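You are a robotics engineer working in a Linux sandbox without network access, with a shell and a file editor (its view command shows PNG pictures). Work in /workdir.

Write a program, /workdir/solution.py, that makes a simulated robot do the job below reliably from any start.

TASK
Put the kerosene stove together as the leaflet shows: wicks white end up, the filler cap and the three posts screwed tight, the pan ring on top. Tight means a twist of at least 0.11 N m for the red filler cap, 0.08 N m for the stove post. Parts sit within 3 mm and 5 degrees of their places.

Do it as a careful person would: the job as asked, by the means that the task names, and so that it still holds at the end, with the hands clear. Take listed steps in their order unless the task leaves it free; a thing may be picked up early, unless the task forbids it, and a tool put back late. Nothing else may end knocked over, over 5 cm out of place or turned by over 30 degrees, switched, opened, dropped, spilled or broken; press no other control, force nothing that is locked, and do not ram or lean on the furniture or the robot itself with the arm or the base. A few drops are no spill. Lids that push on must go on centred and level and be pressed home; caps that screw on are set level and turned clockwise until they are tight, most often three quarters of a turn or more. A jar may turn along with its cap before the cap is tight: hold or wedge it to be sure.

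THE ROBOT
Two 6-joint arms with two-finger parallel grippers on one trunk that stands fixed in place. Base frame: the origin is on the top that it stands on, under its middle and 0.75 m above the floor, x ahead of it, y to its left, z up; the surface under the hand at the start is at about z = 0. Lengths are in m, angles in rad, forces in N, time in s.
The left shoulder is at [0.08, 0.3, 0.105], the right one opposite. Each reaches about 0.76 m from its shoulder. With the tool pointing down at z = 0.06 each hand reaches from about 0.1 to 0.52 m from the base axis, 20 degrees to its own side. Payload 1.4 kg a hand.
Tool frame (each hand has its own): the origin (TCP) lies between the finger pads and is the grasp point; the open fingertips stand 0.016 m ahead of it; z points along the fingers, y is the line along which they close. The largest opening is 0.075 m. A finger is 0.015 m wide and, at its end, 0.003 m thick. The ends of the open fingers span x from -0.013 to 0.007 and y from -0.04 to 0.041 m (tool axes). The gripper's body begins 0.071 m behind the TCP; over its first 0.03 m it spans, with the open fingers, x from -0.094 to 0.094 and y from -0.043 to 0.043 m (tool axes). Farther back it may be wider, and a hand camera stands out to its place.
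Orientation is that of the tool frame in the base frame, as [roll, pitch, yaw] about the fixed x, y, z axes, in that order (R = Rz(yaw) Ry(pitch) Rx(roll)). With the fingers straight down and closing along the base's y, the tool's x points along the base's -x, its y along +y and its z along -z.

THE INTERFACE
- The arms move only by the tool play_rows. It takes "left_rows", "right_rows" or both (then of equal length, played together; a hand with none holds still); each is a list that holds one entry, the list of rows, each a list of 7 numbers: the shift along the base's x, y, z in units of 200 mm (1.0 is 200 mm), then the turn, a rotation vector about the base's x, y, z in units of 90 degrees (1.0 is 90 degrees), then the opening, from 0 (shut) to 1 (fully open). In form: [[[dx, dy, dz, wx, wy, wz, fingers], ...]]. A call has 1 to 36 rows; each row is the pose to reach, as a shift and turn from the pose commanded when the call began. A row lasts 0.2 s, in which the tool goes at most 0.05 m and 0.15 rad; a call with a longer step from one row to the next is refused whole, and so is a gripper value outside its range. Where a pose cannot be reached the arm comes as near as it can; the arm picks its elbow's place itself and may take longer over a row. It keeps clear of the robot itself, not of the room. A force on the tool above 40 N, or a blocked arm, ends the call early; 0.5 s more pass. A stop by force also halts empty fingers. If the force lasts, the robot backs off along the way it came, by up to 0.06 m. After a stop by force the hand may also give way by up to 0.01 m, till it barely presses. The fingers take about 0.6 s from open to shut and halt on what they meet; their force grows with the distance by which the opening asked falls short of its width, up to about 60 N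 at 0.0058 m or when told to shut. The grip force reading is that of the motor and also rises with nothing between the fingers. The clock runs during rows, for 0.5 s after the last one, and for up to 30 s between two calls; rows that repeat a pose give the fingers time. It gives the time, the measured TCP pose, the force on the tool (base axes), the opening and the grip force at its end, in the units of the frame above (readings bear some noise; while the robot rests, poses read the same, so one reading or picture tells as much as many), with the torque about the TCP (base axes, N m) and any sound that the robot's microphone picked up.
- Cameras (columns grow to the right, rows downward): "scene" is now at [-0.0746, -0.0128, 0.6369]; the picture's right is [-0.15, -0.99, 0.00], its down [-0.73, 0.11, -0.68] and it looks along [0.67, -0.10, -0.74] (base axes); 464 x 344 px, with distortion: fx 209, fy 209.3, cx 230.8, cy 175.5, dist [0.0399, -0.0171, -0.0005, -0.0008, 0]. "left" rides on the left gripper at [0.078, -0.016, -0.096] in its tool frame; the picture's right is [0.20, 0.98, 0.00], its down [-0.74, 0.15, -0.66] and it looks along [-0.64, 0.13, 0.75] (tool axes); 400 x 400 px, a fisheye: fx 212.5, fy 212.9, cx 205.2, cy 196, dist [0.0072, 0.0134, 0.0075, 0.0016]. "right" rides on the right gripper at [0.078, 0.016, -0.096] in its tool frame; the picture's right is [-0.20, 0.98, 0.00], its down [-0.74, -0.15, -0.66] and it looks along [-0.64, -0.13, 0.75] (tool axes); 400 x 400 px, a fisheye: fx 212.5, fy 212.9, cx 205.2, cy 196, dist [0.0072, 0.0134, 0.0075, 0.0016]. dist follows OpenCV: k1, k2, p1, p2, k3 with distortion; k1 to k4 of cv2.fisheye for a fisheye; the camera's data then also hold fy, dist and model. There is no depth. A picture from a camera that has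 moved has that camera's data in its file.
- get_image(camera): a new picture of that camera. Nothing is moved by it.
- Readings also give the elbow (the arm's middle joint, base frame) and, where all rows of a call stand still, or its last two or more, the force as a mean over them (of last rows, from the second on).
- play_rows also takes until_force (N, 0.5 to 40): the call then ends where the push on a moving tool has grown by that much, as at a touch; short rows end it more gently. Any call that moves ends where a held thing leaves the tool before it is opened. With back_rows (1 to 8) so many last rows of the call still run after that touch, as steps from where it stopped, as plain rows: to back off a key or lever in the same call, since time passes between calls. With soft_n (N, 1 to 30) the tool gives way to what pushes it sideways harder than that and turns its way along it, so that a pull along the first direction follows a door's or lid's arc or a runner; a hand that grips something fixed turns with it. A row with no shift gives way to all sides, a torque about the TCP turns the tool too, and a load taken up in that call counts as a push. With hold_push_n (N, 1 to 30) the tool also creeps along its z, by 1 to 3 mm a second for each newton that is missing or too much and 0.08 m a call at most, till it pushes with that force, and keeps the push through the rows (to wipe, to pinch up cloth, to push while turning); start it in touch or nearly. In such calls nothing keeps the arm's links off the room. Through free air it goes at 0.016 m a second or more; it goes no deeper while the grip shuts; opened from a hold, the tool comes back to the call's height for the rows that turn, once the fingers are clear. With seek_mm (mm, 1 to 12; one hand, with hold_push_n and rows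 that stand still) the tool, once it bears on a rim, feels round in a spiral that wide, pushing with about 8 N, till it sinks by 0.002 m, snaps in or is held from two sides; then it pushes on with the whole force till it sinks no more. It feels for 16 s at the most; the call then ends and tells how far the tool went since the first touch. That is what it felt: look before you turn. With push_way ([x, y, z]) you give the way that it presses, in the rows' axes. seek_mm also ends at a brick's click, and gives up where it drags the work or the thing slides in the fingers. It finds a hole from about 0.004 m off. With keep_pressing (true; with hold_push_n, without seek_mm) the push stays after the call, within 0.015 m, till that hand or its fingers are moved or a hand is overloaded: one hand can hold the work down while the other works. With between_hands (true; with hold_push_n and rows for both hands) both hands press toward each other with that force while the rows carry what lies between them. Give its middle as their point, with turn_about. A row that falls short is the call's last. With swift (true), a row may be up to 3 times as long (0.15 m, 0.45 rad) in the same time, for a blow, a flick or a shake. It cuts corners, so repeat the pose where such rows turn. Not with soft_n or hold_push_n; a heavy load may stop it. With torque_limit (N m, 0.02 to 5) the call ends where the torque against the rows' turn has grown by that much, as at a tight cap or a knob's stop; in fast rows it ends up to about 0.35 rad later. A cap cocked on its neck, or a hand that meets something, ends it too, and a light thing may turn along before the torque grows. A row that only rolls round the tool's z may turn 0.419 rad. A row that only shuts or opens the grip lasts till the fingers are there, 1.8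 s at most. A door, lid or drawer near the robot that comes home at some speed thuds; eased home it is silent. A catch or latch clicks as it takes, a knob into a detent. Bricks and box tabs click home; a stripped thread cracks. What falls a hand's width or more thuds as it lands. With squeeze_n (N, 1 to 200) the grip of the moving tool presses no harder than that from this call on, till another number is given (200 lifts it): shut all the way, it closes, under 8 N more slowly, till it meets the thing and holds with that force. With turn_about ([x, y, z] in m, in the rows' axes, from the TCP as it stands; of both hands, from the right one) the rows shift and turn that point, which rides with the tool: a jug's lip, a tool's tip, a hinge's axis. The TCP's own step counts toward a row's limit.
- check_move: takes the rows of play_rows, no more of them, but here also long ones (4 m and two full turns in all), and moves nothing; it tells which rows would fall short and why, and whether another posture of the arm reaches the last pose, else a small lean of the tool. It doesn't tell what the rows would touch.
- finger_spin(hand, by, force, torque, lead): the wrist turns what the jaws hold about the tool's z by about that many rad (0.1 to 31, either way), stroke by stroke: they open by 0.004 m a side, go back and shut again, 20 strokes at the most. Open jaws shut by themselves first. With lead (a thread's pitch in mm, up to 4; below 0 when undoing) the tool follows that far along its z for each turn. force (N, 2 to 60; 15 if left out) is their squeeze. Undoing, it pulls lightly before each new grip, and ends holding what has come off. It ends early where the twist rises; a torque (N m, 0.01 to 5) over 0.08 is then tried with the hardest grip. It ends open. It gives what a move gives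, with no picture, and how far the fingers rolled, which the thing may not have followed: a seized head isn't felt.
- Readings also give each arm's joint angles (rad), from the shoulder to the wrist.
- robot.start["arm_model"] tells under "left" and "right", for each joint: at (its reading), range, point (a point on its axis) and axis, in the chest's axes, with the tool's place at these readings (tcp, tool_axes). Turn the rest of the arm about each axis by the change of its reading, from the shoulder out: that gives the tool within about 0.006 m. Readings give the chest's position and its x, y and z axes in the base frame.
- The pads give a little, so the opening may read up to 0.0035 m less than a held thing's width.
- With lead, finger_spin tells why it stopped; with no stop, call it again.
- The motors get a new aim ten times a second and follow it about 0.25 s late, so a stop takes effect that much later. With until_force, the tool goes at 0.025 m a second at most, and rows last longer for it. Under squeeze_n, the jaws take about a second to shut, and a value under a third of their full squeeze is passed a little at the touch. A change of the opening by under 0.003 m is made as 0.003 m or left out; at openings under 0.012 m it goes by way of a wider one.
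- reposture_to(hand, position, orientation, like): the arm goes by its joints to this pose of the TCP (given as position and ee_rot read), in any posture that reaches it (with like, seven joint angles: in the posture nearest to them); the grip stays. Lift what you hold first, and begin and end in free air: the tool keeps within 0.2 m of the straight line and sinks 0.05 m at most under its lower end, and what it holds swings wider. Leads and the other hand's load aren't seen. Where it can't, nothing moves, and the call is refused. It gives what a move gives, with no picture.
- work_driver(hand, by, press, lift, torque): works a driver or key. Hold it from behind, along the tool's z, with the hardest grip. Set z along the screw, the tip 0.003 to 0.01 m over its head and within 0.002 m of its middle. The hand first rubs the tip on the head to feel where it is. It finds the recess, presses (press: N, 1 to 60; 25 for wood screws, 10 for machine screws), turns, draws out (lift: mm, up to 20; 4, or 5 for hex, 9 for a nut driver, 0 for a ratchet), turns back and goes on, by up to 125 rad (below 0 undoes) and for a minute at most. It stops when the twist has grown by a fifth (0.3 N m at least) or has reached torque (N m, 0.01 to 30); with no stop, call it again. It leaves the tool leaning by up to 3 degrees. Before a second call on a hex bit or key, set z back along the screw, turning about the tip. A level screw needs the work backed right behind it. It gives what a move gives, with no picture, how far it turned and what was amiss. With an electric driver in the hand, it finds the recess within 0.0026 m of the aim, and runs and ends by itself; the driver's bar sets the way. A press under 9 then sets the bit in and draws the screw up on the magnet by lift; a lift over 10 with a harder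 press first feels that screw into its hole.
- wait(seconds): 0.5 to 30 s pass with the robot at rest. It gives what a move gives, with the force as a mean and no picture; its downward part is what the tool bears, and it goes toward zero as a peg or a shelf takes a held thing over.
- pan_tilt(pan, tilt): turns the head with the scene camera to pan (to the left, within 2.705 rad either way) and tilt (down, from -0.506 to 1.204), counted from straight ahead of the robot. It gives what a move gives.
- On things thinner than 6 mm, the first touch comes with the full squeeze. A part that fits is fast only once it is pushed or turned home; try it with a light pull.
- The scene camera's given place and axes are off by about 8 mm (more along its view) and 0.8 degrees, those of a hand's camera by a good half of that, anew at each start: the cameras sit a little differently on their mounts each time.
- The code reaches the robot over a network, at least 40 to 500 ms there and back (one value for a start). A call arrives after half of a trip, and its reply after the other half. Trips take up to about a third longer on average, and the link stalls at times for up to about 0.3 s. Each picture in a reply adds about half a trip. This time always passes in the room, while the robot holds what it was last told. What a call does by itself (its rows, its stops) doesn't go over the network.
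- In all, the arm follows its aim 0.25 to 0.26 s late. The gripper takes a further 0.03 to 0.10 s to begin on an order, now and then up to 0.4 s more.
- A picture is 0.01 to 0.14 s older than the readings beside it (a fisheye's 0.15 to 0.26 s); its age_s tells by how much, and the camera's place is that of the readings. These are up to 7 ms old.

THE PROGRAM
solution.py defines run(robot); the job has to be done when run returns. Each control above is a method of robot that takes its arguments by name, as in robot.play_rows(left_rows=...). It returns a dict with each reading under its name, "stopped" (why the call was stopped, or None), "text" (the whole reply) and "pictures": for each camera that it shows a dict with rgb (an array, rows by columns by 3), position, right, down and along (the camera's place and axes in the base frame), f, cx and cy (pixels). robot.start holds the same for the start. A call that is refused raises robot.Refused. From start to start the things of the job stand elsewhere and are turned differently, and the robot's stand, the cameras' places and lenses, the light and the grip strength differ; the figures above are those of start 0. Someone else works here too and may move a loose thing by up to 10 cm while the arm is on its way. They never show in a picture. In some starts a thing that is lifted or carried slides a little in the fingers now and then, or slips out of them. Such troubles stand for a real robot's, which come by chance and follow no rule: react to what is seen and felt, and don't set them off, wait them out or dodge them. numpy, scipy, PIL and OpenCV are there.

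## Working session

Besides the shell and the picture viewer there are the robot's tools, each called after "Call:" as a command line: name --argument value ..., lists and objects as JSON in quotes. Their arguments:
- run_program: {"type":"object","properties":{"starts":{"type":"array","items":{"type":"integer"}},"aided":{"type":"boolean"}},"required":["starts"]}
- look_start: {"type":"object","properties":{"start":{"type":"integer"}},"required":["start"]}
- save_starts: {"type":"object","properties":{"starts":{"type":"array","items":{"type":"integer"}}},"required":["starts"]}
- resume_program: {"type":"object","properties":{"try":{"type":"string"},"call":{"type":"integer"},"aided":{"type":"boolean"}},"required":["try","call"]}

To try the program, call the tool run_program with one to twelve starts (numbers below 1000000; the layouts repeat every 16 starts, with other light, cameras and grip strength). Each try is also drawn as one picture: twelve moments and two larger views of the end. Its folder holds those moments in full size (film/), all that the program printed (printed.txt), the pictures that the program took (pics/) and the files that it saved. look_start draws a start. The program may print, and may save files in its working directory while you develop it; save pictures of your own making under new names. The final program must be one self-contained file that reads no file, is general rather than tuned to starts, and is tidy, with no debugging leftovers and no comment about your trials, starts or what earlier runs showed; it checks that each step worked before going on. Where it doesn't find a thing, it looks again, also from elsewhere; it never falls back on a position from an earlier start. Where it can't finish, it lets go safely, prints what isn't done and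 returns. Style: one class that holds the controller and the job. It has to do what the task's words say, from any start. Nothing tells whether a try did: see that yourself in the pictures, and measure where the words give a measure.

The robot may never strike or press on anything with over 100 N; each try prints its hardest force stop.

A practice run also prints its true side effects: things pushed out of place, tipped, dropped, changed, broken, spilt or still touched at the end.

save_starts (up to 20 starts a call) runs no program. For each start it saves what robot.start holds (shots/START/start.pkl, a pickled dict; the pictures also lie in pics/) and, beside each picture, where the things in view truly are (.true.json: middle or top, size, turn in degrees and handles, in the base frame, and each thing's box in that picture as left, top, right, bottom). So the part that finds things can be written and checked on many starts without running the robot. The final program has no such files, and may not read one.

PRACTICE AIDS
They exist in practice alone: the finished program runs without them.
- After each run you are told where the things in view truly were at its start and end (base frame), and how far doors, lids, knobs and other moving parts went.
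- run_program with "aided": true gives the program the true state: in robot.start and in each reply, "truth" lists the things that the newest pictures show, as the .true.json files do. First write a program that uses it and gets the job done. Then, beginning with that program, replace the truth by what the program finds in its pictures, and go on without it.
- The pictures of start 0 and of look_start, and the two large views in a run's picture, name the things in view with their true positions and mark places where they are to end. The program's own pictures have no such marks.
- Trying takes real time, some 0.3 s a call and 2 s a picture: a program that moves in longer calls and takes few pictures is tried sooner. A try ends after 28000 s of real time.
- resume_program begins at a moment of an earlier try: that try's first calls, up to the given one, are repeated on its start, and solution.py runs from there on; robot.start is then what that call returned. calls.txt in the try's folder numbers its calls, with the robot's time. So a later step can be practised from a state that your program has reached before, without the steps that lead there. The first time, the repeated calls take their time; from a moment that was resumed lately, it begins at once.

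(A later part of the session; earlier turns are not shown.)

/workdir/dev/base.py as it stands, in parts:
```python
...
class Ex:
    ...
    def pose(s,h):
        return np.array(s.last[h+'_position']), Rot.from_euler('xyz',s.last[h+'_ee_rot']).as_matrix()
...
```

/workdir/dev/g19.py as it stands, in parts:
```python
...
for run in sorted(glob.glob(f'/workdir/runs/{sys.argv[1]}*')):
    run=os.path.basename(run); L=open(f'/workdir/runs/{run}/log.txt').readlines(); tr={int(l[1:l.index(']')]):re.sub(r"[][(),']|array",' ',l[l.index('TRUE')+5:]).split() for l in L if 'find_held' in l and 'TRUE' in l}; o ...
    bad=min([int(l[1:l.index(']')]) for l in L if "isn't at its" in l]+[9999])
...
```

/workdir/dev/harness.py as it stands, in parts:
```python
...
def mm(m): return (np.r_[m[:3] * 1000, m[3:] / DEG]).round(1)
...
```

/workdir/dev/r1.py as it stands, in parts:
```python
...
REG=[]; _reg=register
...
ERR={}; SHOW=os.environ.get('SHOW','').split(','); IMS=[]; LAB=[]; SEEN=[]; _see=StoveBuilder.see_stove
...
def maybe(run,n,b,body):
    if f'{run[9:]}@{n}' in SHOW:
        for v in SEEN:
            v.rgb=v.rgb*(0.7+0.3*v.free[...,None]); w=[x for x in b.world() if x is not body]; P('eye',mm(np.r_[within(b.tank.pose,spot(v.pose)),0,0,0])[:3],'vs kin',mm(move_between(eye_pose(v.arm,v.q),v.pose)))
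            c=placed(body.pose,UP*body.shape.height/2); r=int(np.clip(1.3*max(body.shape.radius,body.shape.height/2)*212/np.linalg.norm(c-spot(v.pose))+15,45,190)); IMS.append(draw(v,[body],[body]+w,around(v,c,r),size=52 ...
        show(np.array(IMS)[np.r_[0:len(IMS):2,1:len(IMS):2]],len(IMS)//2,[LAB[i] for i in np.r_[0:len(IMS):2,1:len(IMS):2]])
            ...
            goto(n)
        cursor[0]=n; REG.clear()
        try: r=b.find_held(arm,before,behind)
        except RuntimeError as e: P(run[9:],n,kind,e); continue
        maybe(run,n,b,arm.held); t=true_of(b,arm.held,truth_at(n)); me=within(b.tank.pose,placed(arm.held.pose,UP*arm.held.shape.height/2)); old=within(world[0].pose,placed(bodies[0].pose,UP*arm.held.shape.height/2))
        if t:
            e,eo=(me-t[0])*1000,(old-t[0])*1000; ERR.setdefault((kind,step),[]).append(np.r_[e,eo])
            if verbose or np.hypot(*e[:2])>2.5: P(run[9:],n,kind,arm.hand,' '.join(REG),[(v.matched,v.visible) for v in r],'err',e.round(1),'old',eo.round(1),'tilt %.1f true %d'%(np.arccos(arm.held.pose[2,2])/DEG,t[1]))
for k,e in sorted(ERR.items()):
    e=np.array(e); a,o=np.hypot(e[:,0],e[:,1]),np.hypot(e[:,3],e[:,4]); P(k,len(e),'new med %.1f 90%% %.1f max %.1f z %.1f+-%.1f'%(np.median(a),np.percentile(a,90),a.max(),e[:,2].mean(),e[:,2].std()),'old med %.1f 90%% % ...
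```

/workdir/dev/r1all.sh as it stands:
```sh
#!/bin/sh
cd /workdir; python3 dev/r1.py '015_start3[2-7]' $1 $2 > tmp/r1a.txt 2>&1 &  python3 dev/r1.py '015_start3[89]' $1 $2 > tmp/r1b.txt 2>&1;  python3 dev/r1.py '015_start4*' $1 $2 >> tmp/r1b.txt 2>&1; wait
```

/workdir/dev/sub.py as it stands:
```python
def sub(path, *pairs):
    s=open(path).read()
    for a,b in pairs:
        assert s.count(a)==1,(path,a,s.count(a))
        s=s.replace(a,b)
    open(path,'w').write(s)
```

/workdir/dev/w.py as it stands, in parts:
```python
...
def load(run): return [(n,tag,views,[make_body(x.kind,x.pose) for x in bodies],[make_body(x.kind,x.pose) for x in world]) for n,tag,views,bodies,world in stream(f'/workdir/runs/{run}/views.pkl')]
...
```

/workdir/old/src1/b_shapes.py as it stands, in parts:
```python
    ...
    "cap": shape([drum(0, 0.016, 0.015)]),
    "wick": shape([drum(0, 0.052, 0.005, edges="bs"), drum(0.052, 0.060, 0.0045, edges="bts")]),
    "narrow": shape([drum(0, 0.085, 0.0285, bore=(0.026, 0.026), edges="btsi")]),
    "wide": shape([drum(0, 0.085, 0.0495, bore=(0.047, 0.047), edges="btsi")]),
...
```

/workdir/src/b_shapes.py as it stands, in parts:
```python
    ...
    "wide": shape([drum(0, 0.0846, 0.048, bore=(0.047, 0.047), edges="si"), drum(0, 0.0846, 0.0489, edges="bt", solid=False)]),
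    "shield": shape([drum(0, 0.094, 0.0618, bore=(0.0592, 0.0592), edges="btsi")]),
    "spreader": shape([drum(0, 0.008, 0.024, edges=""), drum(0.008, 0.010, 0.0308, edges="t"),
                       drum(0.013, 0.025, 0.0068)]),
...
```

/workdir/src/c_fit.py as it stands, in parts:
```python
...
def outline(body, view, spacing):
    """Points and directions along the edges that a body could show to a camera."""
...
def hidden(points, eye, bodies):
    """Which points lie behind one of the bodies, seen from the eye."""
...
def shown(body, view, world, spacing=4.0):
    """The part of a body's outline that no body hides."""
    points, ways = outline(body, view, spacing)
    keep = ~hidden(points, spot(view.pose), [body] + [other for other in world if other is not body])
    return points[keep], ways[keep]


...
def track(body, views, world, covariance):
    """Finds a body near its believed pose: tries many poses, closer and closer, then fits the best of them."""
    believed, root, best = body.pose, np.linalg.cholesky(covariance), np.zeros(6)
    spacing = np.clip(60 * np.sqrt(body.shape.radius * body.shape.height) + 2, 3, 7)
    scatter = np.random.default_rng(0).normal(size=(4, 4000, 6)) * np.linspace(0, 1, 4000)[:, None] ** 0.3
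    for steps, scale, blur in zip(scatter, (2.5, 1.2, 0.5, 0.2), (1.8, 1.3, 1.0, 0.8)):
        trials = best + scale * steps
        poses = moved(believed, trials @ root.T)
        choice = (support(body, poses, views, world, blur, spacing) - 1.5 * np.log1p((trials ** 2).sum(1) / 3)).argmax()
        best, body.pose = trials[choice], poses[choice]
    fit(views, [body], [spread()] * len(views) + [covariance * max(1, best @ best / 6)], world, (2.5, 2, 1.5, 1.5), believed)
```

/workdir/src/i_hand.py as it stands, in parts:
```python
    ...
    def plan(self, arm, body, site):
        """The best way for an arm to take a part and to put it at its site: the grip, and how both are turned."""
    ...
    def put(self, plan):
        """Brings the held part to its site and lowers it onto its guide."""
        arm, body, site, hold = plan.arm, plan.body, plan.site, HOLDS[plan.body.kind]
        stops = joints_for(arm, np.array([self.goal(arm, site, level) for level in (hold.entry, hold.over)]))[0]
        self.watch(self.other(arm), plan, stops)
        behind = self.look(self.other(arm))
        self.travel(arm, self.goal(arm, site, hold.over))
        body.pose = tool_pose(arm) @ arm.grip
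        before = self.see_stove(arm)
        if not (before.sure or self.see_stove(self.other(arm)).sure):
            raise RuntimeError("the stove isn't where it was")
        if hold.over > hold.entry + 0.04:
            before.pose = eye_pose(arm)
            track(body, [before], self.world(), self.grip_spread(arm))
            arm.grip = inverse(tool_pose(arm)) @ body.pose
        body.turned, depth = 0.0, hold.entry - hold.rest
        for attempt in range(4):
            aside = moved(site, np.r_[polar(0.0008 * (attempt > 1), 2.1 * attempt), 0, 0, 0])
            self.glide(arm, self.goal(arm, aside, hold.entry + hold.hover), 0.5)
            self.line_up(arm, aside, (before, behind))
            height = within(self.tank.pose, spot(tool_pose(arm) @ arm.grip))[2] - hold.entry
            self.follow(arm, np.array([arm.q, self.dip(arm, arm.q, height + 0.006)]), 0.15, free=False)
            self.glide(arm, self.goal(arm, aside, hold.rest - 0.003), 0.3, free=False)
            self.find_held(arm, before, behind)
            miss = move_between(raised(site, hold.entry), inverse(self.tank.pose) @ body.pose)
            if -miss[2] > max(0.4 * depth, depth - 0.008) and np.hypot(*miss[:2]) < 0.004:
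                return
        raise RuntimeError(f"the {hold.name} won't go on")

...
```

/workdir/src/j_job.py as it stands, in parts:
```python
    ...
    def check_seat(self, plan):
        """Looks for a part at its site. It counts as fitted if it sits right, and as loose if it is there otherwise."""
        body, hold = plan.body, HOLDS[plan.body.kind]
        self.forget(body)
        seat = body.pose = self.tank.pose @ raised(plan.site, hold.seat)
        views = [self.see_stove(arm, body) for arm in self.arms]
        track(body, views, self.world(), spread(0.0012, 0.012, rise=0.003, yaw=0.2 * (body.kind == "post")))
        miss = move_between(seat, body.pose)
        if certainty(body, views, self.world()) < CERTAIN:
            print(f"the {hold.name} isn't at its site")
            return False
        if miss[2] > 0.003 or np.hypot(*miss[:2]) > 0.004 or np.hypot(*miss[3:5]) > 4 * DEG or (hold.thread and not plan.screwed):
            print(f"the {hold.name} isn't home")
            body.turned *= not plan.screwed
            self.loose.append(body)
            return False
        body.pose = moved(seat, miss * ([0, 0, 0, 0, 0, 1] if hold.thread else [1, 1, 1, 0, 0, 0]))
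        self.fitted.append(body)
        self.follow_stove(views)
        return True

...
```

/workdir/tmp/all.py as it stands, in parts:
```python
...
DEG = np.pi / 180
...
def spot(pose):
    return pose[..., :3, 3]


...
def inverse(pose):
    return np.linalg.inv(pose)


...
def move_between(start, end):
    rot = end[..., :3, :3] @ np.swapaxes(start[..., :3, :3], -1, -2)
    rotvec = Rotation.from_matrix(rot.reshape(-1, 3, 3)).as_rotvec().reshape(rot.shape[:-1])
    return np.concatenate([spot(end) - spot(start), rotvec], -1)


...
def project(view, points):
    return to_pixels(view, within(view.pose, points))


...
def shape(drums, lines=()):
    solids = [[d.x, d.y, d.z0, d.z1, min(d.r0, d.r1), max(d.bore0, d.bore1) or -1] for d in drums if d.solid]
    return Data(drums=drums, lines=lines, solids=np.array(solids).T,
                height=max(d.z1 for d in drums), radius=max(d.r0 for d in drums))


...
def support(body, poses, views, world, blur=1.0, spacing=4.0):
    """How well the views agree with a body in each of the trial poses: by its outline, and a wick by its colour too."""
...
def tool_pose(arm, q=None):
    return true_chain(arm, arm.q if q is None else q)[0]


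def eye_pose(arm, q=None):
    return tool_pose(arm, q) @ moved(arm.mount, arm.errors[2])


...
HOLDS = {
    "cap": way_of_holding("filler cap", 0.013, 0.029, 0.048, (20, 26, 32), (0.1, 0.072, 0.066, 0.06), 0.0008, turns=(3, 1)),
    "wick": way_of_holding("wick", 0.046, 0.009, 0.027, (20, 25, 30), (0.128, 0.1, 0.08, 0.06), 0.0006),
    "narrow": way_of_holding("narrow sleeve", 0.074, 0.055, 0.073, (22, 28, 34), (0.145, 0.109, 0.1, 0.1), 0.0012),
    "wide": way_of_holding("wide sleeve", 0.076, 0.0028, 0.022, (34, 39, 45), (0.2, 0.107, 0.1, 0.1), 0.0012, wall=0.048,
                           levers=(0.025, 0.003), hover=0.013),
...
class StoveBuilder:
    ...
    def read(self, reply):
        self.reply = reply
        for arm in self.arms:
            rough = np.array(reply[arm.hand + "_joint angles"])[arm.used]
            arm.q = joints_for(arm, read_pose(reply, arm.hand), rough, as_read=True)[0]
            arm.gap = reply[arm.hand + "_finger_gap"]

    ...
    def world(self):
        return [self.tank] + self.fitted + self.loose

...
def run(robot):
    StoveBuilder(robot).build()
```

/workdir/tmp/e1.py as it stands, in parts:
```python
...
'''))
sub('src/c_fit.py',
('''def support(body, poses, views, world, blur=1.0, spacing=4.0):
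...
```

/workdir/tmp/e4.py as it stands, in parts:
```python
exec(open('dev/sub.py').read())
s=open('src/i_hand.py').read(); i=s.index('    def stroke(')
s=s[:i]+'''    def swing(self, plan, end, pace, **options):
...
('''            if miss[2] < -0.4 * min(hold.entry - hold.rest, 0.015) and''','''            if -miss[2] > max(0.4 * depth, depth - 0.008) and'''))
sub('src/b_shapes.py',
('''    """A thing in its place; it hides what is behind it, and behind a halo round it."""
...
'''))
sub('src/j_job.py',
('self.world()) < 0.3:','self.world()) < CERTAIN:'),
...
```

View /workdir/tmp/a.png

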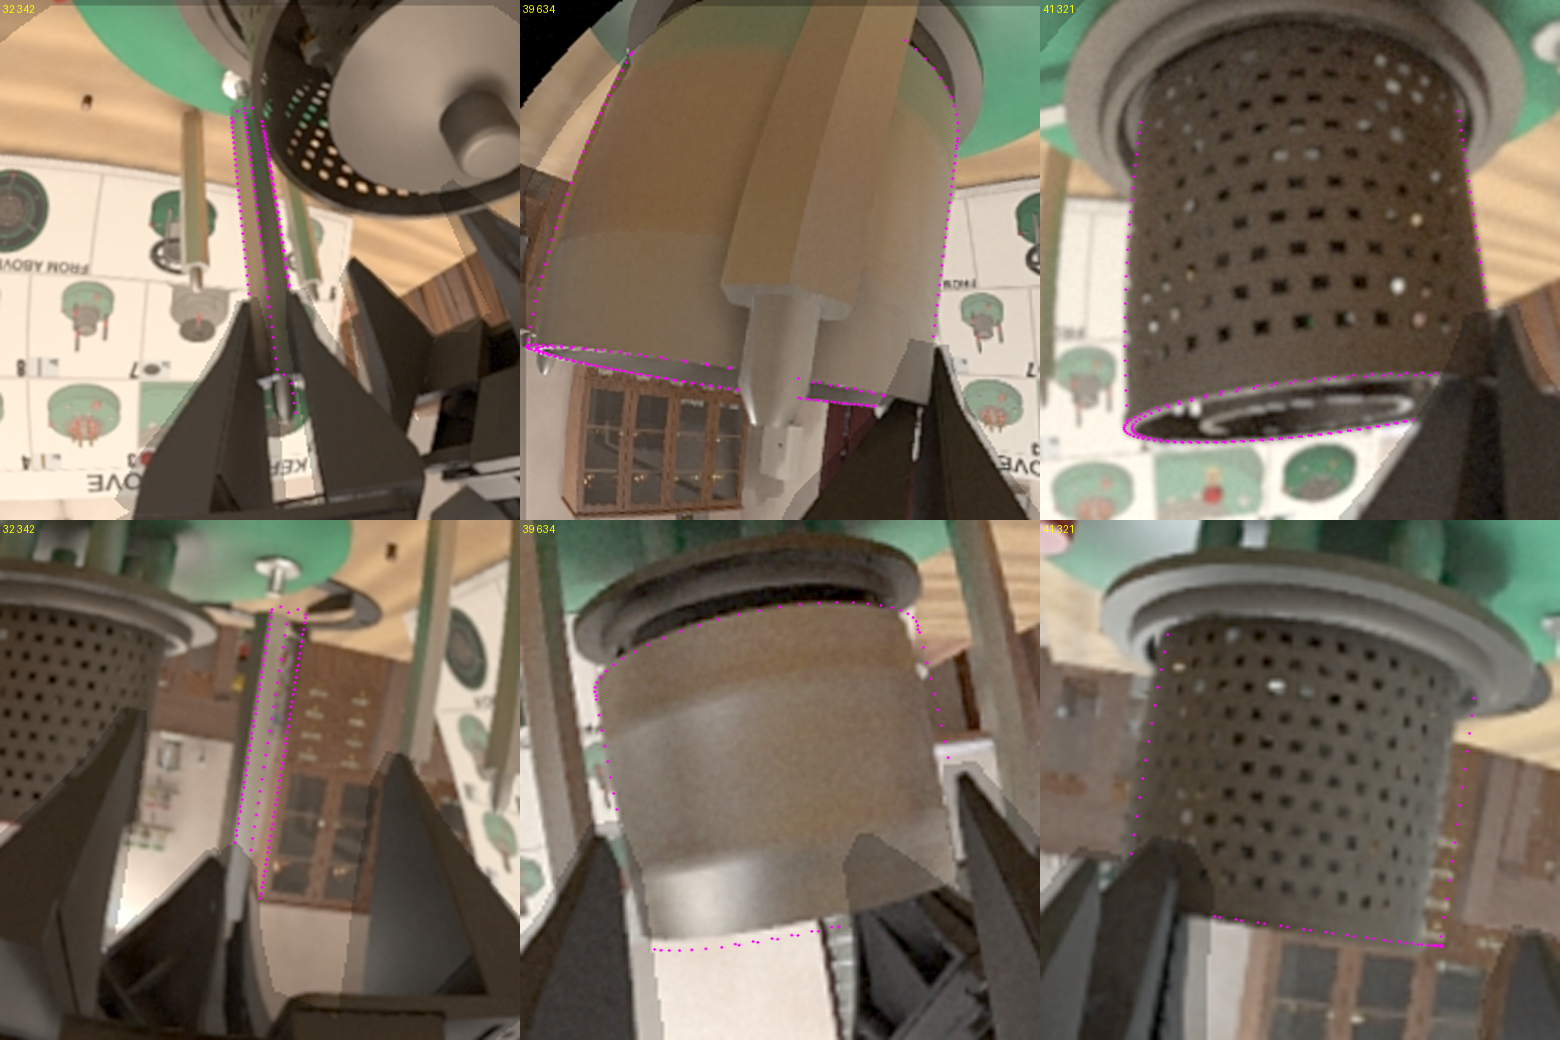

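```bash
cd /workdir && python3 - <<'E'
exec(open('dev/sub.py').read())
sub('dev/r1.py',
("        maybe(run,n,b,arm.held); t=","""        if f'{run[9:]}@{n}' in SHOW:
            for v,o in zip(r,views): P('DBG',n,'pose new-old',mm(move_between(o.pose,v.pose)),'support new %.0f old %.0f'%tuple(support(arm.held,np.array([arm.held.pose,bodies[0].pose]),[v],b.world(),.8)),'prior->new',mm(move_between(tool_pose(arm)@g0,arm.held.pose)),'prior->old',mm(move_between(tool_pose(arm)@g0,bodies[0].pose)))
        maybe(run,n,b,arm.held); t="""),
("        cursor[0]=n; REG.clear()\n        try","        cursor[0]=n; REG.clear(); g0=arm.grip\n        try"))
E
SHOW=32@342,41@321,39@634,39@628,44@323,38@309 python3 dev/r1.py '015_start[34][12489]' post,wide,shield | grep "^DBG" | cut -c1-250
```

```text
DBG 342 pose new-old [-0.7  0.4 -1.6  0.1 -0.4 -0.1] support new 107 old 98 prior->new [ 6.7  4.3 -2.1  0.   0.2 -0.4] prior->old [-0.1 -0.1 -1.2  0.3 -0.1  0.1]
DBG 342 pose new-old [-0.6  0.3 -0.4 -0.1  0.   0.2] support new 55 old 59 prior->new [ 6.7  4.3 -2.1  0.   0.2 -0.4] prior->old [-0.1 -0.1 -1.2  0.3 -0.1  0.1]
DBG 309 pose new-old [ 0.6  0.6  1.  -0.2  0.5 -0.1] support new 124 old 119 prior->new [ 1.5  1.1  0.   0.2 -0.1  0.3] prior->old [ 1.9  1.2  0.4  0.4 -0.6  0.5]
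DBG 309 pose new-old [ 0.5  0.1  0.1  0.   0.  -0.1] support new 12 old 11 prior->new [ 1.5  1.1  0.   0.2 -0.1  0.3] prior->old [ 1.9  1.2  0.4  0.4 -0.6  0.5]
DBG 628 pose new-old [ 0.3  0.7 -1.5 -0.2 -0.2 -0.2] support new 99 old 81 prior->new [ 1.  -1.6  0.  -0.2 -0.3  0.3] prior->old [ 0.6 -1.4  0.9 -0.1  0.   0.5]
DBG 628 pose new-old [ 0.9 -3.2 -0.5  0.1 -0.1  0.7] support new 30 old 24 prior->new [ 1.  -1.6  0.  -0.2 -0.3  0.3] prior->old [ 0.6 -1.4  0.9 -0.1  0.   0.5]
DBG 634 pose new-old [ 0.6  0.  -1.7 -0.2 -0.2 -0.1] support new 77 old 61 prior->new [-1.7  1.1 -0.2  0.2 -0.1 -0.5] prior->old [-2.6  1.5  0.6  0.4  0.2 -0.4]
DBG 634 pose new-old [ 0.9 -3.4 -0.5  0.1 -0.1  0.7] support new 24 old 21 prior->new [-1.7  1.1 -0.2  0.2 -0.1 -0.5] prior->old [-2.6  1.5  0.6  0.4  0.2 -0.4]
DBG 321 pose new-old [ 2.6  2.   2.2  0.   1.8 -0.7] support new 136 old 80 prior->new [ 2.5  1.1 -0.2  0.3 -0.1  0.4] prior->old [ 0.4 -0.4  1.8 -0.2 -2.   0.8]
DBG 321 pose new-old [ 2.7  1.  -0.7 -0.2 -0.1 -0.7] support new 12 old 17 prior->new [ 2.5  1.1 -0.2  0.3 -0.1  0.4] prior->old [ 0.4 -0.4  1.8 -0.2 -2.   0.8]
DBG 323 pose new-old [ 0.8  0.9  1.3 -0.2  0.7 -0.2] support new 119 old 100 prior->new [ 3.1  1.7 -0.1  0.1 -0.3  0.5] prior->old [ 2.3  1.4  0.8  0.  -0.4  0.8]
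DBG 323 pose new-old [-2.  -1.4  0.4  0.1  0.   0.5] support new 21 old 17 prior->new [ 3.1  1.7 -0.1  0.1 -0.3  0.5] prior->old [ 2.3  1.4  0.8  0.  -0.4  0.8]
```

```bash
cd /workdir && python3 - <<'E'
exec(open('dev/sub.py').read())
s=open('dev/r1.py').read()
s=s[:s.index("for k,e in sorted(ERR.items()):")]+"pickle.dump(ERR,open('/workdir/tmp/err_%s.pkl'%sys.argv[1].replace('*','x'),'wb'))\n"
s=s.replace("ERR.setdefault((kind,step),[])","ERR.setdefault((kind,'hover' if t[0][2]-arm.held.shape.height/2>HOLDS[kind].entry+.002 else 'down'),[])")
open('dev/r1.py','w').write(s)
open('dev/r1sum.py','w').write('''import pickle,glob,numpy as np
E={}
for f in glob.glob('/workdir/tmp/err_*.pkl'):
    for k,v in pickle.load(open(f,'rb')).items(): E.setdefault(k,[]).extend(v)
for k,e in sorted(E.items(),key=lambda x:x[0][::-1]):
    e=np.array(e); a=np.hypot(e[:,0],e[:,1]); print('%-9s%-6s%4d'%(*k,len(e)),'med %.1f rms %.2f 90%% %.1f max %.1f >2.5: %d z %.1f+-%.1f'%(np.median(a),np.sqrt((a**2).mean()),np.percentile(a,90),a.max(),(a>2.5).sum(),e[:,2].mean(),e[:,2].std()))
''')
open('dev/r1all.sh','w').write('''#!/bin/sh
cd /workdir; rm -f tmp/err_*.pkl; export OMP_NUM_THREADS=1; python3 dev/r1.py '015_start3[2-6]' $1 $2 > tmp/r1a.txt 2>&1 &  python3 dev/r1.py '015_start3[7-9]' $1 $2 > tmp/r1b.txt 2>&1;  python3 dev/r1.py '015_start4*' $1 $2 >> tmp/r1b.txt 2>&1; wait; python3 dev/r1sum.py
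''')
sub('src/c_fit.py',('- 1.5 * np.log1p','- 6 * np.log1p'))
E
time dev/r1all.sh narrow,wide,spreader,post,shield,ring; grep -h "SEAT.*False" tmp/r1a.txt tmp/r1b.txt | cut -c1-170
```

```text
narrow   down    14 med 0.7 rms 0.88 90% 1.1 max 2.1 >2.5: 0 z -0.5+-0.3
post     down    46 med 0.9 rms 1.12 90% 1.8 max 2.5 >2.5: 1 z -0.0+-0.4
ring     down    13 med 0.7 rms 1.05 90% 1.4 max 2.6 >2.5: 1 z 0.0+-0.5
shield   down    10 med 0.6 rms 1.03 90% 1.8 max 2.2 >2.5: 0 z -0.0+-0.7
spreader down    12 med 0.5 rms 0.61 90% 0.9 max 0.9 >2.5: 0 z -1.3+-0.2
wide     down    14 med 0.9 rms 1.55 90% 1.4 max 4.6 >2.5: 1 z -0.4+-0.9
narrow   hover   26 med 0.6 rms 0.64 90% 0.9 max 1.2 >2.5: 0 z -0.1+-0.3
post     hover   94 med 0.8 rms 0.96 90% 1.4 max 2.2 >2.5: 0 z -0.0+-0.4
ring     hover   53 med 0.8 rms 1.01 90% 1.5 max 2.3 >2.5: 0 z -0.0+-0.5
shield   hover   21 med 1.7 rms 2.26 90% 3.8 max 4.2 >2.5: 6 z 0.2+-2.0
spreader hover   25 med 0.9 rms 0.90 90% 1.3 max 1.5 >2.5: 0 z -1.1+-0.3
wide     hover   21 med 0.8 rms 0.97 90% 1.2 max 2.6 >2.5: 1 z 0.1+-0.6
36 414 SEAT post False 181/223 409/521 | 0.20 [ 6.8 -4.7 -1.6  2.2  3.1 66.3] | true [  48.  -59. -133.] 90
47 366 SEAT post False 195/255 106/128 | 0.73 [-0.8 -5.   0.1 -0.   0.5 54.3] | true [-1. -1.  0.] 0
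real	4m7.142s
user	7m36.929s
sys	0m12.915s
```

```bash
cd /workdir && python3 - <<'E'
exec(open('dev/sub.py').read())
sub('dev/r1.py',
("'tilt %.1f true %d'%(np.arccos(arm.held.pose[2,2])/DEG,t[1]))","'tilt %.1f true %d'%(np.arccos(arm.held.pose[2,2])/DEG,t[1]),'bias',mm(move_between(inverse(arm.bias)@r[0].pose,r[0].pose)),'side',mm(move_between(eye_pose(r[1].arm),r[1].pose))[[0,1,2,5]])"),
("'err',e.round(1),'old',eo.round(1),","'err',e.round(1),"))
sub('src/j_job.py',
('''        if miss[2] > 0.003 or np.hypot(*miss[:2]) > 0.004 or np.hypot(*miss[3:5]) > 4 * DEG or (hold.thread and not plan.screwed):
''','''        lean = np.hypot(*miss[3:5])
        faults = miss[2] > 0.003, miss[2] + lean * body.shape.radius > 0.005, lean > 4 * DEG, np.hypot(*miss[:2]) > 0.007
        if any(faults) or (hold.thread and not plan.screwed):
'''))
sub('src/i_hand.py',('np.hypot(*miss[:2]) < 0.004:','np.hypot(*miss[:2]) < 0.007:'))
E
dev/r1all.sh shield v; cat tmp/r1a.txt tmp/r1b.txt | sed -E "s/[][(),']//g; s/ +/ /g" | cut -c1-200
```

```text
shield   down    10 med 0.7 rms 1.10 90% 1.8 max 2.2 >2.5: 0 z -0.0+-0.7
shield   hover   21 med 1.7 rms 2.26 90% 3.8 max 4.2 >2.5: 6 z 0.2+-2.0
32 529 shield left 222/283 396/458 99 130 94 107 err -1.2 0.1 -0.3 tilt 0.4 true 1 bias -4.6 2.1 -2.1 0.1 -0. 0.3 side -1. -1. -0.4 0.1
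32 535 shield left 196/285 406/475 100 131 98 106 err -0.4 0.1 -0.2 tilt 2.7 true 3 bias -5.4 1.4 -1.4 0.4 0.1 0.1 side -1.1 -0.9 -0.5 0.2
32 541 shield left 157/194 365/426 80 113 123 153 err 0.1 -0. -0.7 tilt 2.1 true 2 bias -4.6 0.7 -1.9 0.2 0.4 0.6 side -1.3 -0.9 -0.2 0.1
32 545 SEAT shield True 247/349 359/429 | 0.55 -0.2 0.5 -0.4 -0.1 0.3 -0. | true 0. 0. -0. 0
33 552 shield left 155/185 356/474 166 220 96 110 err -0.9 -0.3 -0.1 tilt 1.1 true 1 bias -1.2 1.5 -1. -0.1 -0. -0.4 side -0.8 1. -1.3 -0.3
33 557 shield left 175/232 333/441 133 206 87 108 err -0.9 0.8 0.2 tilt 1.9 true 2 bias -2.9 0.5 -1.2 -0.2 0. 0.3 side -0.7 0.7 -0.9 -0.3
33 563 shield left 177/283 331/425 128 165 154 174 err 0.7 -0.1 -0.6 tilt 1.0 true 1 bias -2. -1.6 -1.3 -0. 0.4 1.5 side -0.6 1. -0.6 -0.3
33 567 SEAT shield True 259/368 327/426 | 0.60 -0.1 0.5 -0.4 -0.1 0.3 -0. | true 0. 0. -0. 0
34 747 shield left 131/187 417/578 105 165 39 95 err -0.6 -1.9 2.7 tilt 1.8 true 2 bias -2.6 2.9 -0.5 0.2 -0.3 -0.7 side -1.3 2.4 1.7 -0.2
34 752 shield left 152/219 385/516 109 166 38 83 err 1. -0.9 2.4 tilt 2.0 true 1 bias -2.6 0.4 -1.4 -0. 0.1 1. side -0.9 2.1 1.8 -0.2
34 758 shield left 240/302 363/479 122 152 84 97 err -0.4 -0. -0.5 tilt 0.4 true 1 bias -3.4 1.1 -0.8 -0.1 0. 0.5 side -0.9 1.8 1.5 -0.1
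34 762 SEAT shield True 245/322 361/481 | 0.58 -0.1 -0. -0.2 -0.1 0.2 -0. | true 0. 0. -0. 0
35 653 shield left 143/214 356/410 114 204 141 186 err 0.8 -0.9 -1.1 tilt 0.5 true 0 bias -1.4 -1.6 -1.2 -0.2 0.1 1.5 side 1.1 -3.9 -1.1 0.7
35 658 shield left 201/270 360/416 164 198 121 180 err 1.9 0.5 -1.1 tilt 2.4 true 2 bias 0.5 -2. -1.6 -0. 0.2 1. side 0.8 -4. -1.3 0.6
35 664 shield left 202/243 384/448 128 169 123 171 err 0.4 -0.6 -0.8 tilt 2.3 true 2 bias -1.6 -2.1 -1.7 -0.1 -0.1 0.6 side 0.7 -3.4 -1.3 0.5
35 668 SEAT shield True 269/354 392/465 | 0.67 -0.8 -0.9 -0.8 0.2 0.2 -0. | true 0. 0. -0. 0
37 573 shield left 259/340 298/475 183 222 77 98 err 0.5 0. -0.9 tilt 1.4 true 1 bias -2.5 -1.9 -1.1 0.1 -0. 0.3 side -3.1 1.8 3.2 -0.7
37 580 shield left 269/372 319/473 160 192 72 98 err 0.6 -0.1 -1. tilt 1.5 true 2 bias -1.6 -1.4 -1.1 0.1 0. 0. side -3.1 1.7 3.1 -0.7
37 584 shield left 363/480 288/449 137 166 93 98 err 0.5 0.2 -0.2 tilt 1.2 true 1 bias -1.3 -0.6 -1.2 -0. -0.1 0.3 side -3. 2. 2.9 -0.7
37 588 SEAT shield True 320/441 285/449 | 0.66 0.5 0.6 -0.4 0.5 0.1 0. | true 0. 0. -0. 0
38 642 shield left 119/201 394/534 104 201 39 101 err 2.3 -2.8 -3.6 tilt 1.1 true 3 bias -0.8 3.3 0.1 -0.3 -0.1 -0.9 side -1.1 3.2 0.5 -0.7
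38 647 shield left 122/219 369/529 106 204 41 104 err 2.1 -1.9 -2.9 tilt 2.0 true 6 bias 0. 5.4 0.1 -0.8 -0.1 -1.6 side -1.1 3.3 0.7 -0.7
38 651 shield left 120/211 385/558 116 200 40 104 err 3.4 -2.5 -3.8 tilt 2.2 true 6 bias -1.1 2.7 0.3 -0.5 0. -0.9 side -1.1 3.3 0.6 -0.8
38 656 shield left 156/259 337/461 78 137 67 114 err -0.7 -0.6 1. tilt 2.7 true 4 bias -0.6 3.7 -0.4 -0.5 -0.3 -1.4 side -1.1 3. 0.6 -0.6
38 659 shield left U96/194 389/542 100 159 36 102 err -1.7 0. 1.6 tilt 1.4 true 0 bias -0.7 3.8 -0.4 -0.5 -0.3 -1.4 side -1.4 3.8 0.5 -0.8
38 663 shield left U97/197 404/565 98 154 36 98 err -1.9 0.5 1.8 tilt 0.3 true 1 bias -0.8 3.8 -0.3 -0.5 -0.3 -1.4 side -1.2 3.8 0.9 -0.8
38 667 shield left 135/249 315/452 93 128 69 110 err -2.1 -0.6 0.7 tilt 1.1 true 1 bias -0.9 2.8 -0.6 -0.1 -0.6 -2. side -1.4 3.6 0.9 -0.8
38 671 SEAT shield True 216/322 321/456 | 0.62 0. 0. -0.3 0.2 0.1 0. | true 0. 0. -0. 0
39 628 shield left 194/215 415/533 184 221 43 92 err -3.7 0.6 2.7 tilt 0.7 true 1 bias -2.8 6.9 0.7 -0.6 -0.4 -1.8 side -1.3 1.8 -0.1 -0.2
39 634 shield left 139/192 416/538 163 206 38 81 err -3.2 0.5 2.2 tilt 2.0 true 1 bias -3.3 4.5 0.5 -0.5 -0.3 -1.6 side -1.6 1.4 -0.1 -0.1
39 641 shield left 187/288 377/456 137 202 60 96 err -1.8 0. 1.2 tilt 0.7 true 1 bias -2.2 4.1 -0.2 -0.8 -0.4 -1.5 side -1.6 2.2 0.2 -0.3
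39 644 shield left 168/225 412/521 146 204 33 83 err -4. 1. 2.9 tilt 0.7 true 1 bias -2.7 5.3 0.4 -0.7 -0.4 -2.2 side -1.3 1.5 0. -0.2
39 648 shield left 143/193 419/530 159 201 36 81 err -2. 0.2 1.9 tilt 1.1 true 1 bias -2.8 3.1 0.2 -0.5 -0.2 -1.4 side -1.3 1.5 0.2 -0.2
39 654 shield left 162/234 350/435 137 178 75 96 err -0.2 0.2 0.1 tilt 0.6 true 1 bias -1. 1.2 1.1 0.1 0.3 -0.6 side -1.1 1.6 0.4 -0.1
39 658 SEAT shield True 293/363 366/438 | 0.73 0.4 -0.5 -0.7 -0. 0.3 -0. | true 0. 0. -0. 0
47 552 shield left 191/229 399/504 179 213 113 123 err 0.1 0.4 -0.6 tilt 1.9 true 2 bias -2.9 1.1 -1.7 -0.3 -0.3 -0.3 side -0.9 1.9 -1.2 -0.4
47 557 shield left 171/234 399/516 169 213 67 109 err 0.2 0.3 0.5 tilt 3.0 true 3 bias -2.4 1.3 -1.5 -0.4 -0.2 -0.4 side -0.5 1.3 -1. -0.2
47 564 shield left 214/300 366/457 119 189 139 174 err -0.7 -1.1 -0.4 tilt 1.0 true 1 bias -1.1 1.7 -1.3 -0.4 -0.1 -0.6 side -0.9 1.5 -1.1 -0.2
47 568 SEAT shield True 276/375 359/459 | 0.63 -0.2 -0.3 -0.2 -0.2 0.2 -0. | true 0. 0. -0. 0
```

```bash
cd /workdir && SHOW=38@642,39@628,34@747 python3 dev/r1.py '015_start3[489]' shield | grep "^eye" | cut -c1-170
```

```text
eye [-80.2 117.  213.2] vs kin [ 0. -0. -0.  0.  0.  0.]
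eye [-164.7 -179.7  181.2] vs kin [-1.2  2.2  1.7  0.   0.1 -0.2]
eye [-71.4 128.7 213. ] vs kin [ 0.  0.  0. -0. -0.  0.]
eye [-232.8  -65.   180.8] vs kin [-1.1  3.2  0.5 -0.1 -0.2 -0.7]
eye [-76.  128.5 220. ] vs kin [-0. -0. -0.  0.  0. -0.]
eye [-242.6  -69.5  178.6] vs kin [-1.3  1.8 -0.1 -0.   0.1 -0.2]
```

View /workdir/tmp/a.png

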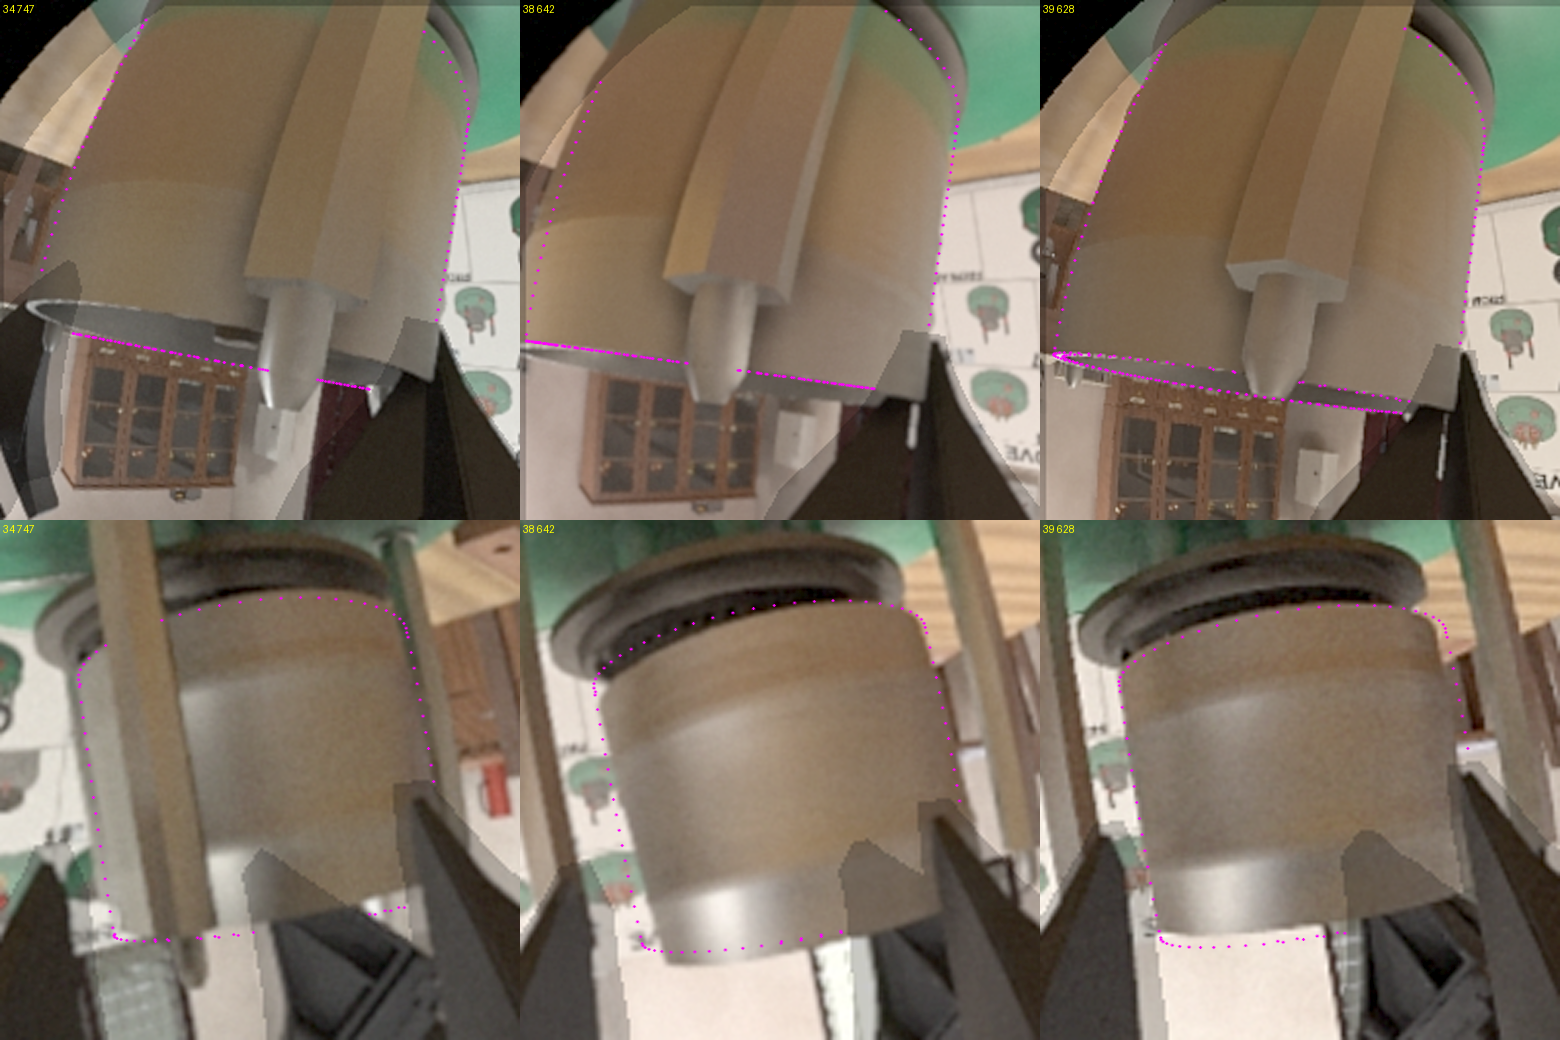

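```bash
cd /workdir && python3 - <<'E'
exec(open('dev/sub.py').read())
sub('src/b_shapes.py',('edges="btsi")]),\n    "spreader"','edges="bts")]),\n    "spreader"'))
E
dev/r1all.sh shield; python3 - <<'E'
exec(open('/workdir/dev/sub.py').read())
sub('/workdir/src/c_fit.py',('''    """The part of a body's outline that no body hides."""
    points, ways = outline(body, view, spacing)
    keep = ~hidden(points, spot(view.pose), [body] + [other for other in world if other is not body])
    return points[keep], ways[keep]
''','''    """The part of a body's outline that no body hides, thinned where it crowds together in the picture."""
    points, ways = outline(body, view, spacing)
    keep = np.flatnonzero(~hidden(points, spot(view.pose), [body] + [other for other in world if other is not body]))
    keep = keep[np.unique(np.round(project(view, points[keep]) / (0.7 * spacing)) @ [1, 1e4], return_index=True)[1]]
    return points[keep], ways[keep]
'''))
E
dev/r1all.sh narrow,wide,spreader,post,shield,ring;  cat tmp/r1a.txt tmp/r1b.txt | grep -v "SEAT.*True" | sed -E "s/[][(),']//g; s/ +/ /g" | cut -c1-200
```

```text
shield   down    10 med 0.4 rms 0.70 90% 0.8 max 1.7 >2.5: 0 z -0.3+-0.5
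shield   hover   21 med 1.7 rms 1.86 90% 3.2 max 3.5 >2.5: 4 z 0.7+-1.2
narrow   down    14 med 0.7 rms 0.75 90% 1.0 max 1.1 >2.5: 0 z -0.4+-0.1
post     down    46 med 0.8 rms 1.04 90% 1.5 max 2.8 >2.5: 1 z -0.3+-0.9
ring     down    13 med 1.0 rms 1.41 90% 2.2 max 2.6 >2.5: 1 z 0.5+-0.6
shield   down    10 med 1.0 rms 2.30 90% 2.7 max 6.1 >2.5: 1 z 0.1+-1.2
spreader down    12 med 0.5 rms 0.57 90% 0.8 max 1.0 >2.5: 0 z -1.4+-0.2
wide     down    14 med 0.9 rms 1.33 90% 2.3 max 3.0 >2.5: 2 z -0.5+-0.3
narrow   hover   26 med 0.6 rms 0.69 90% 1.0 max 1.2 >2.5: 0 z -0.1+-0.3
post     hover   94 med 0.8 rms 1.05 90% 1.6 max 2.6 >2.5: 2 z -0.2+-0.9
ring     hover   53 med 1.9 rms 2.51 90% 4.1 max 5.8 >2.5: 18 z -0.1+-0.6
shield   hover   21 med 2.0 rms 2.15 90% 3.3 max 3.6 >2.5: 8 z 0.6+-1.1
spreader hover   25 med 0.7 rms 0.89 90% 1.3 max 1.8 >2.5: 0 z -1.2+-0.3
wide     hover   21 med 0.8 rms 1.14 90% 1.2 max 2.9 >2.5: 2 z -0.1+-0.3
32 667 ring right 322/400 271/366 126 181 97 199 err -0.5 2.6 0.6 tilt 0.9 true 2 bias 1.2 -0.7 0.8 0.2 0.4 -0.3 side -2. 0.2 -2.1 0.2
32 691 ring right 308/395 314/408 124 176 83 200 err -2.4 1.5 0.7 tilt 1.4 true 0 bias 0.8 -0.8 -0.5 0.7 -0.1 -0.2 side -1.1 0.2 -2.3 0. 
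32 703 ring right 277/389 335/437 133 173 81 204 err -2.7 1.1 -0.6 tilt 3.1 true 1 bias 0.4 -1.5 -2.1 1. -0.6 0.2 side -1.6 0.4 -2.7 0. 
35 680 ring right 359/432 193/219 129 194 107 210 err -2.2 2.3 0.9 tilt 0.4 true 1 bias 0.2 -2. 1.5 -0.2 0.1 -0.6 side -2.7 1.6 -1.7 0.1
35 872 ring right 280/342 224/262 82 176 124 206 err -1.3 2.3 0.1 tilt 3.7 true 5 bias 0.1 -3.6 -0.6 0.2 -0.1 0.2 side -3.8 1.6 -1.7 0.2
35 880 ring right 252/308 221/255 66 170 122 203 err -2.4 1.3 0. tilt 1.0 true 1 bias -0.2 -3. -0.7 0.3 -0. 0.5 side -3.1 1.5 -1.4 0.1
35 886 ring right 260/333 225/256 66 170 109 209 err -3. 3.2 0.1 tilt 2.0 true 3 bias -0.1 -3. 0.2 -0.4 0.1 -0. side -3.3 1.5 -1.4 0.1
35 897 ring right 250/311 227/262 74 177 132 212 err -3.3 3. -0.3 tilt 1.0 true 1 bias -0.2 -3.4 -0.7 0.2 -0.2 0.3 side -3.6 1.6 -1.7 0.1
35 901 ring right 240/307 213/253 80 178 119 199 err -3.6 4.4 0.4 tilt 3.0 true 3 bias -0.1 -3.1 -1. 0.1 -0.2 0.2 side -3.9 1.8 -1.9 0.1
35 905 ring right 238/310 230/258 70 171 113 203 err -2.1 2. -0.3 tilt 3.7 true 4 bias -0.6 -3. -0.6 0.2 -0.3 0.2 side -2. -0.3 1.4 0.1
35 908 ring right 243/302 229/271 70 171 121 202 err -3.6 2.9 0.3 tilt 1.0 true 1 bias -0.5 -3. -0.9 0.2 -0.3 0.4 side -4.1 1.8 -1.7 0.1
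35 913 ring right 232/290 212/252 78 173 124 204 err -3.9 4.3 0.6 tilt 3.5 true 4 bias -0.9 -2.7 -1.2 -0.2 -0.6 -0.1 side -4.8 2.1 -2.6 0.2
35 940 ring right 374/456 223/264 120 189 119 211 err -2.2 3.3 0.3 tilt 0.1 true 1 bias -0.4 -2.9 0.9 0. 0.2 -0.4 side -3.2 1.6 -2.6 0.1
35 952 ring right 356/432 210/253 115 188 107 216 err -2.6 3.2 -0.4 tilt 1.5 true 1 bias -0.4 -3.5 0.4 0.2 -0.2 -0. side -4.1 2. -2.7 0.2
35 959 ring right 349/442 204/256 115 191 111 205 err -1.3 2.5 0. tilt 3.8 true 3 bias -0.9 -3. -0.5 0.3 -0.3 -0.3 side -4. 1.9 -3. 0.2
35 963 ring right 344/435 220/266 121 188 112 197 err -1.1 2.5 -0.7 tilt 3.5 true 2 bias -0.6 -2.6 -0.4 0.3 -0.2 -0.3 side -3.7 1.8 -2.3 0.1
36 348 post right 227/299 235/292 76 80 117 130 err -1.5 -2. -0.6 tilt 0.5 true 0 bias 1.5 -1.7 -0.6 0.3 -0.1 0.2 side -2.6 0.5 0.5 0.3
36 414 SEAT post False 143/177 346/428 | 0.17 6.5 -4. -1.4 2.3 3.3 69.1 | true 48. -59. -133. 90
37 584 shield left 333/438 274/427 94 110 22 66 err 4.5 -4.1 -0.9 tilt 1.4 true 1 bias -1.6 -0.9 -1.3 -0. -0.1 0.4 side -2.8 1.9 3.3 -0.6
37 602 ring right 349/427 182/228 110 188 96 206 err -0.1 4. -0.7 tilt 4.0 true 3 bias -0.2 -3. 0.3 0.3 0.2 0.1 side -2.7 1.1 -4.3 0.4
37 618 ring right 370/452 177/218 121 189 109 204 err 2.6 -0.1 0.5 tilt 1.0 true 0 bias -0.8 -3. 1. 0.3 0.2 0.4 side -0.3 -2.4 1.5 0.4
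38 303 wide right 203/244 237/309 130 159 36 77 err 2.4 1.4 0.5 tilt 1.8 true 2 bias 0.3 0. 1.1 0.1 -0.3 -0. side 1. 0.4 0.5 0.1
38 309 wide right 235/274 207/275 134 153 32 53 err 2.4 1.3 -0.4 tilt 0.9 true 0 bias -0.4 0.5 0.6 0.1 -0.4 0.2 side 0.9 0.1 0.9 0.1
38 642 shield left 149/199 365/513 81 117 41 85 err -3.1 0.4 1.8 tilt 3.4 true 3 bias -0.5 6.5 0.6 -0.5 -0.3 -2.2 side -0.9 3.4 0.4 -0.7
38 647 shield left 142/212 351/509 82 109 47 86 err -3.2 0.8 1.2 tilt 6.4 true 6 bias 0. 5.9 0.4 -0.5 -0.3 -2.3 side -1. 3.3 0.5 -0.7
38 651 shield left 138/205 356/519 75 109 43 84 err -2.6 0.6 1.2 tilt 6.9 true 6 bias -1.2 5.2 0.3 -0.5 -0.4 -2.1 side -1. 3.3 0.6 -0.7
38 659 shield left 139/188 360/509 77 105 42 82 err -3. 0.7 1.7 tilt 0.7 true 0 bias -0.8 5.8 0.6 -0.5 -0.3 -2.2 side -1.4 3.9 0.4 -0.9
38 663 shield left 103/185 375/518 75 103 31 84 err -3.5 0.8 2.4 tilt 1.5 true 1 bias -1.3 5.5 0.6 -0.8 -0.2 -2.1 side -1. 3.8 0.9 -0.8
38 693 ring right 338/462 210/268 116 180 100 223 err -0.5 2.8 -0.7 tilt 2.1 true 1 bias -0.3 -1.4 -0.1 0.1 -0.3 0.7 side -6.8 0.7 -3.9 0.5
39 628 shield left 155/183 380/477 119 142 39 77 err -2.5 0.3 2. tilt 0.9 true 1 bias -2.2 5. 0.5 -0.5 -0.3 -1.3 side -1.2 1.3 -0.5 -0.1
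39 634 shield left 135/181 384/486 102 136 42 64 err -2.8 0.3 1.7 tilt 1.8 true 1 bias -3.2 3.7 0.4 -0.4 -0.3 -1.3 side -1.5 1.3 -0.4 -0.1
39 644 shield left 154/203 387/483 90 123 29 64 err -3.3 0.7 2.2 tilt 0.8 true 1 bias -2.3 4.2 0.3 -0.5 -0.3 -1.9 side -1.2 1.5 -0.2 -0.2
41 374 post right 184/277 230/288 86 110 115 127 err -1. -2.4 -0.4 tilt 1.1 true 2 bias -0.3 -2.2 -0.6 0.4 0.1 -0.6 side -1. -0.5 0.1 -0.1
44 323 wide right 240/299 219/294 119 142 33 59 err 2.6 1.5 -0.9 tilt 0.3 true 0 bias -1.6 1.1 0.5 -0.3 0.2 -0.2 side 1.5 0.3 1.1 0.2
47 268 wide right 149/165 243/312 168 179 30 69 err 1.8 2.2 0.2 tilt 0.4 true 0 bias 2. -0.3 0.1 -0. -0.1 0.2 side -0.5 -0. -1.2 -0. 
47 400 post right 321/377 277/349 117 135 90 122 err 1.5 2.4 0.1 tilt 0.1 true 0 bias -0.5 -6.9 -1.1 0.2 -0.4 2.7 side -10.5 -5.8 2.9 2. 
```

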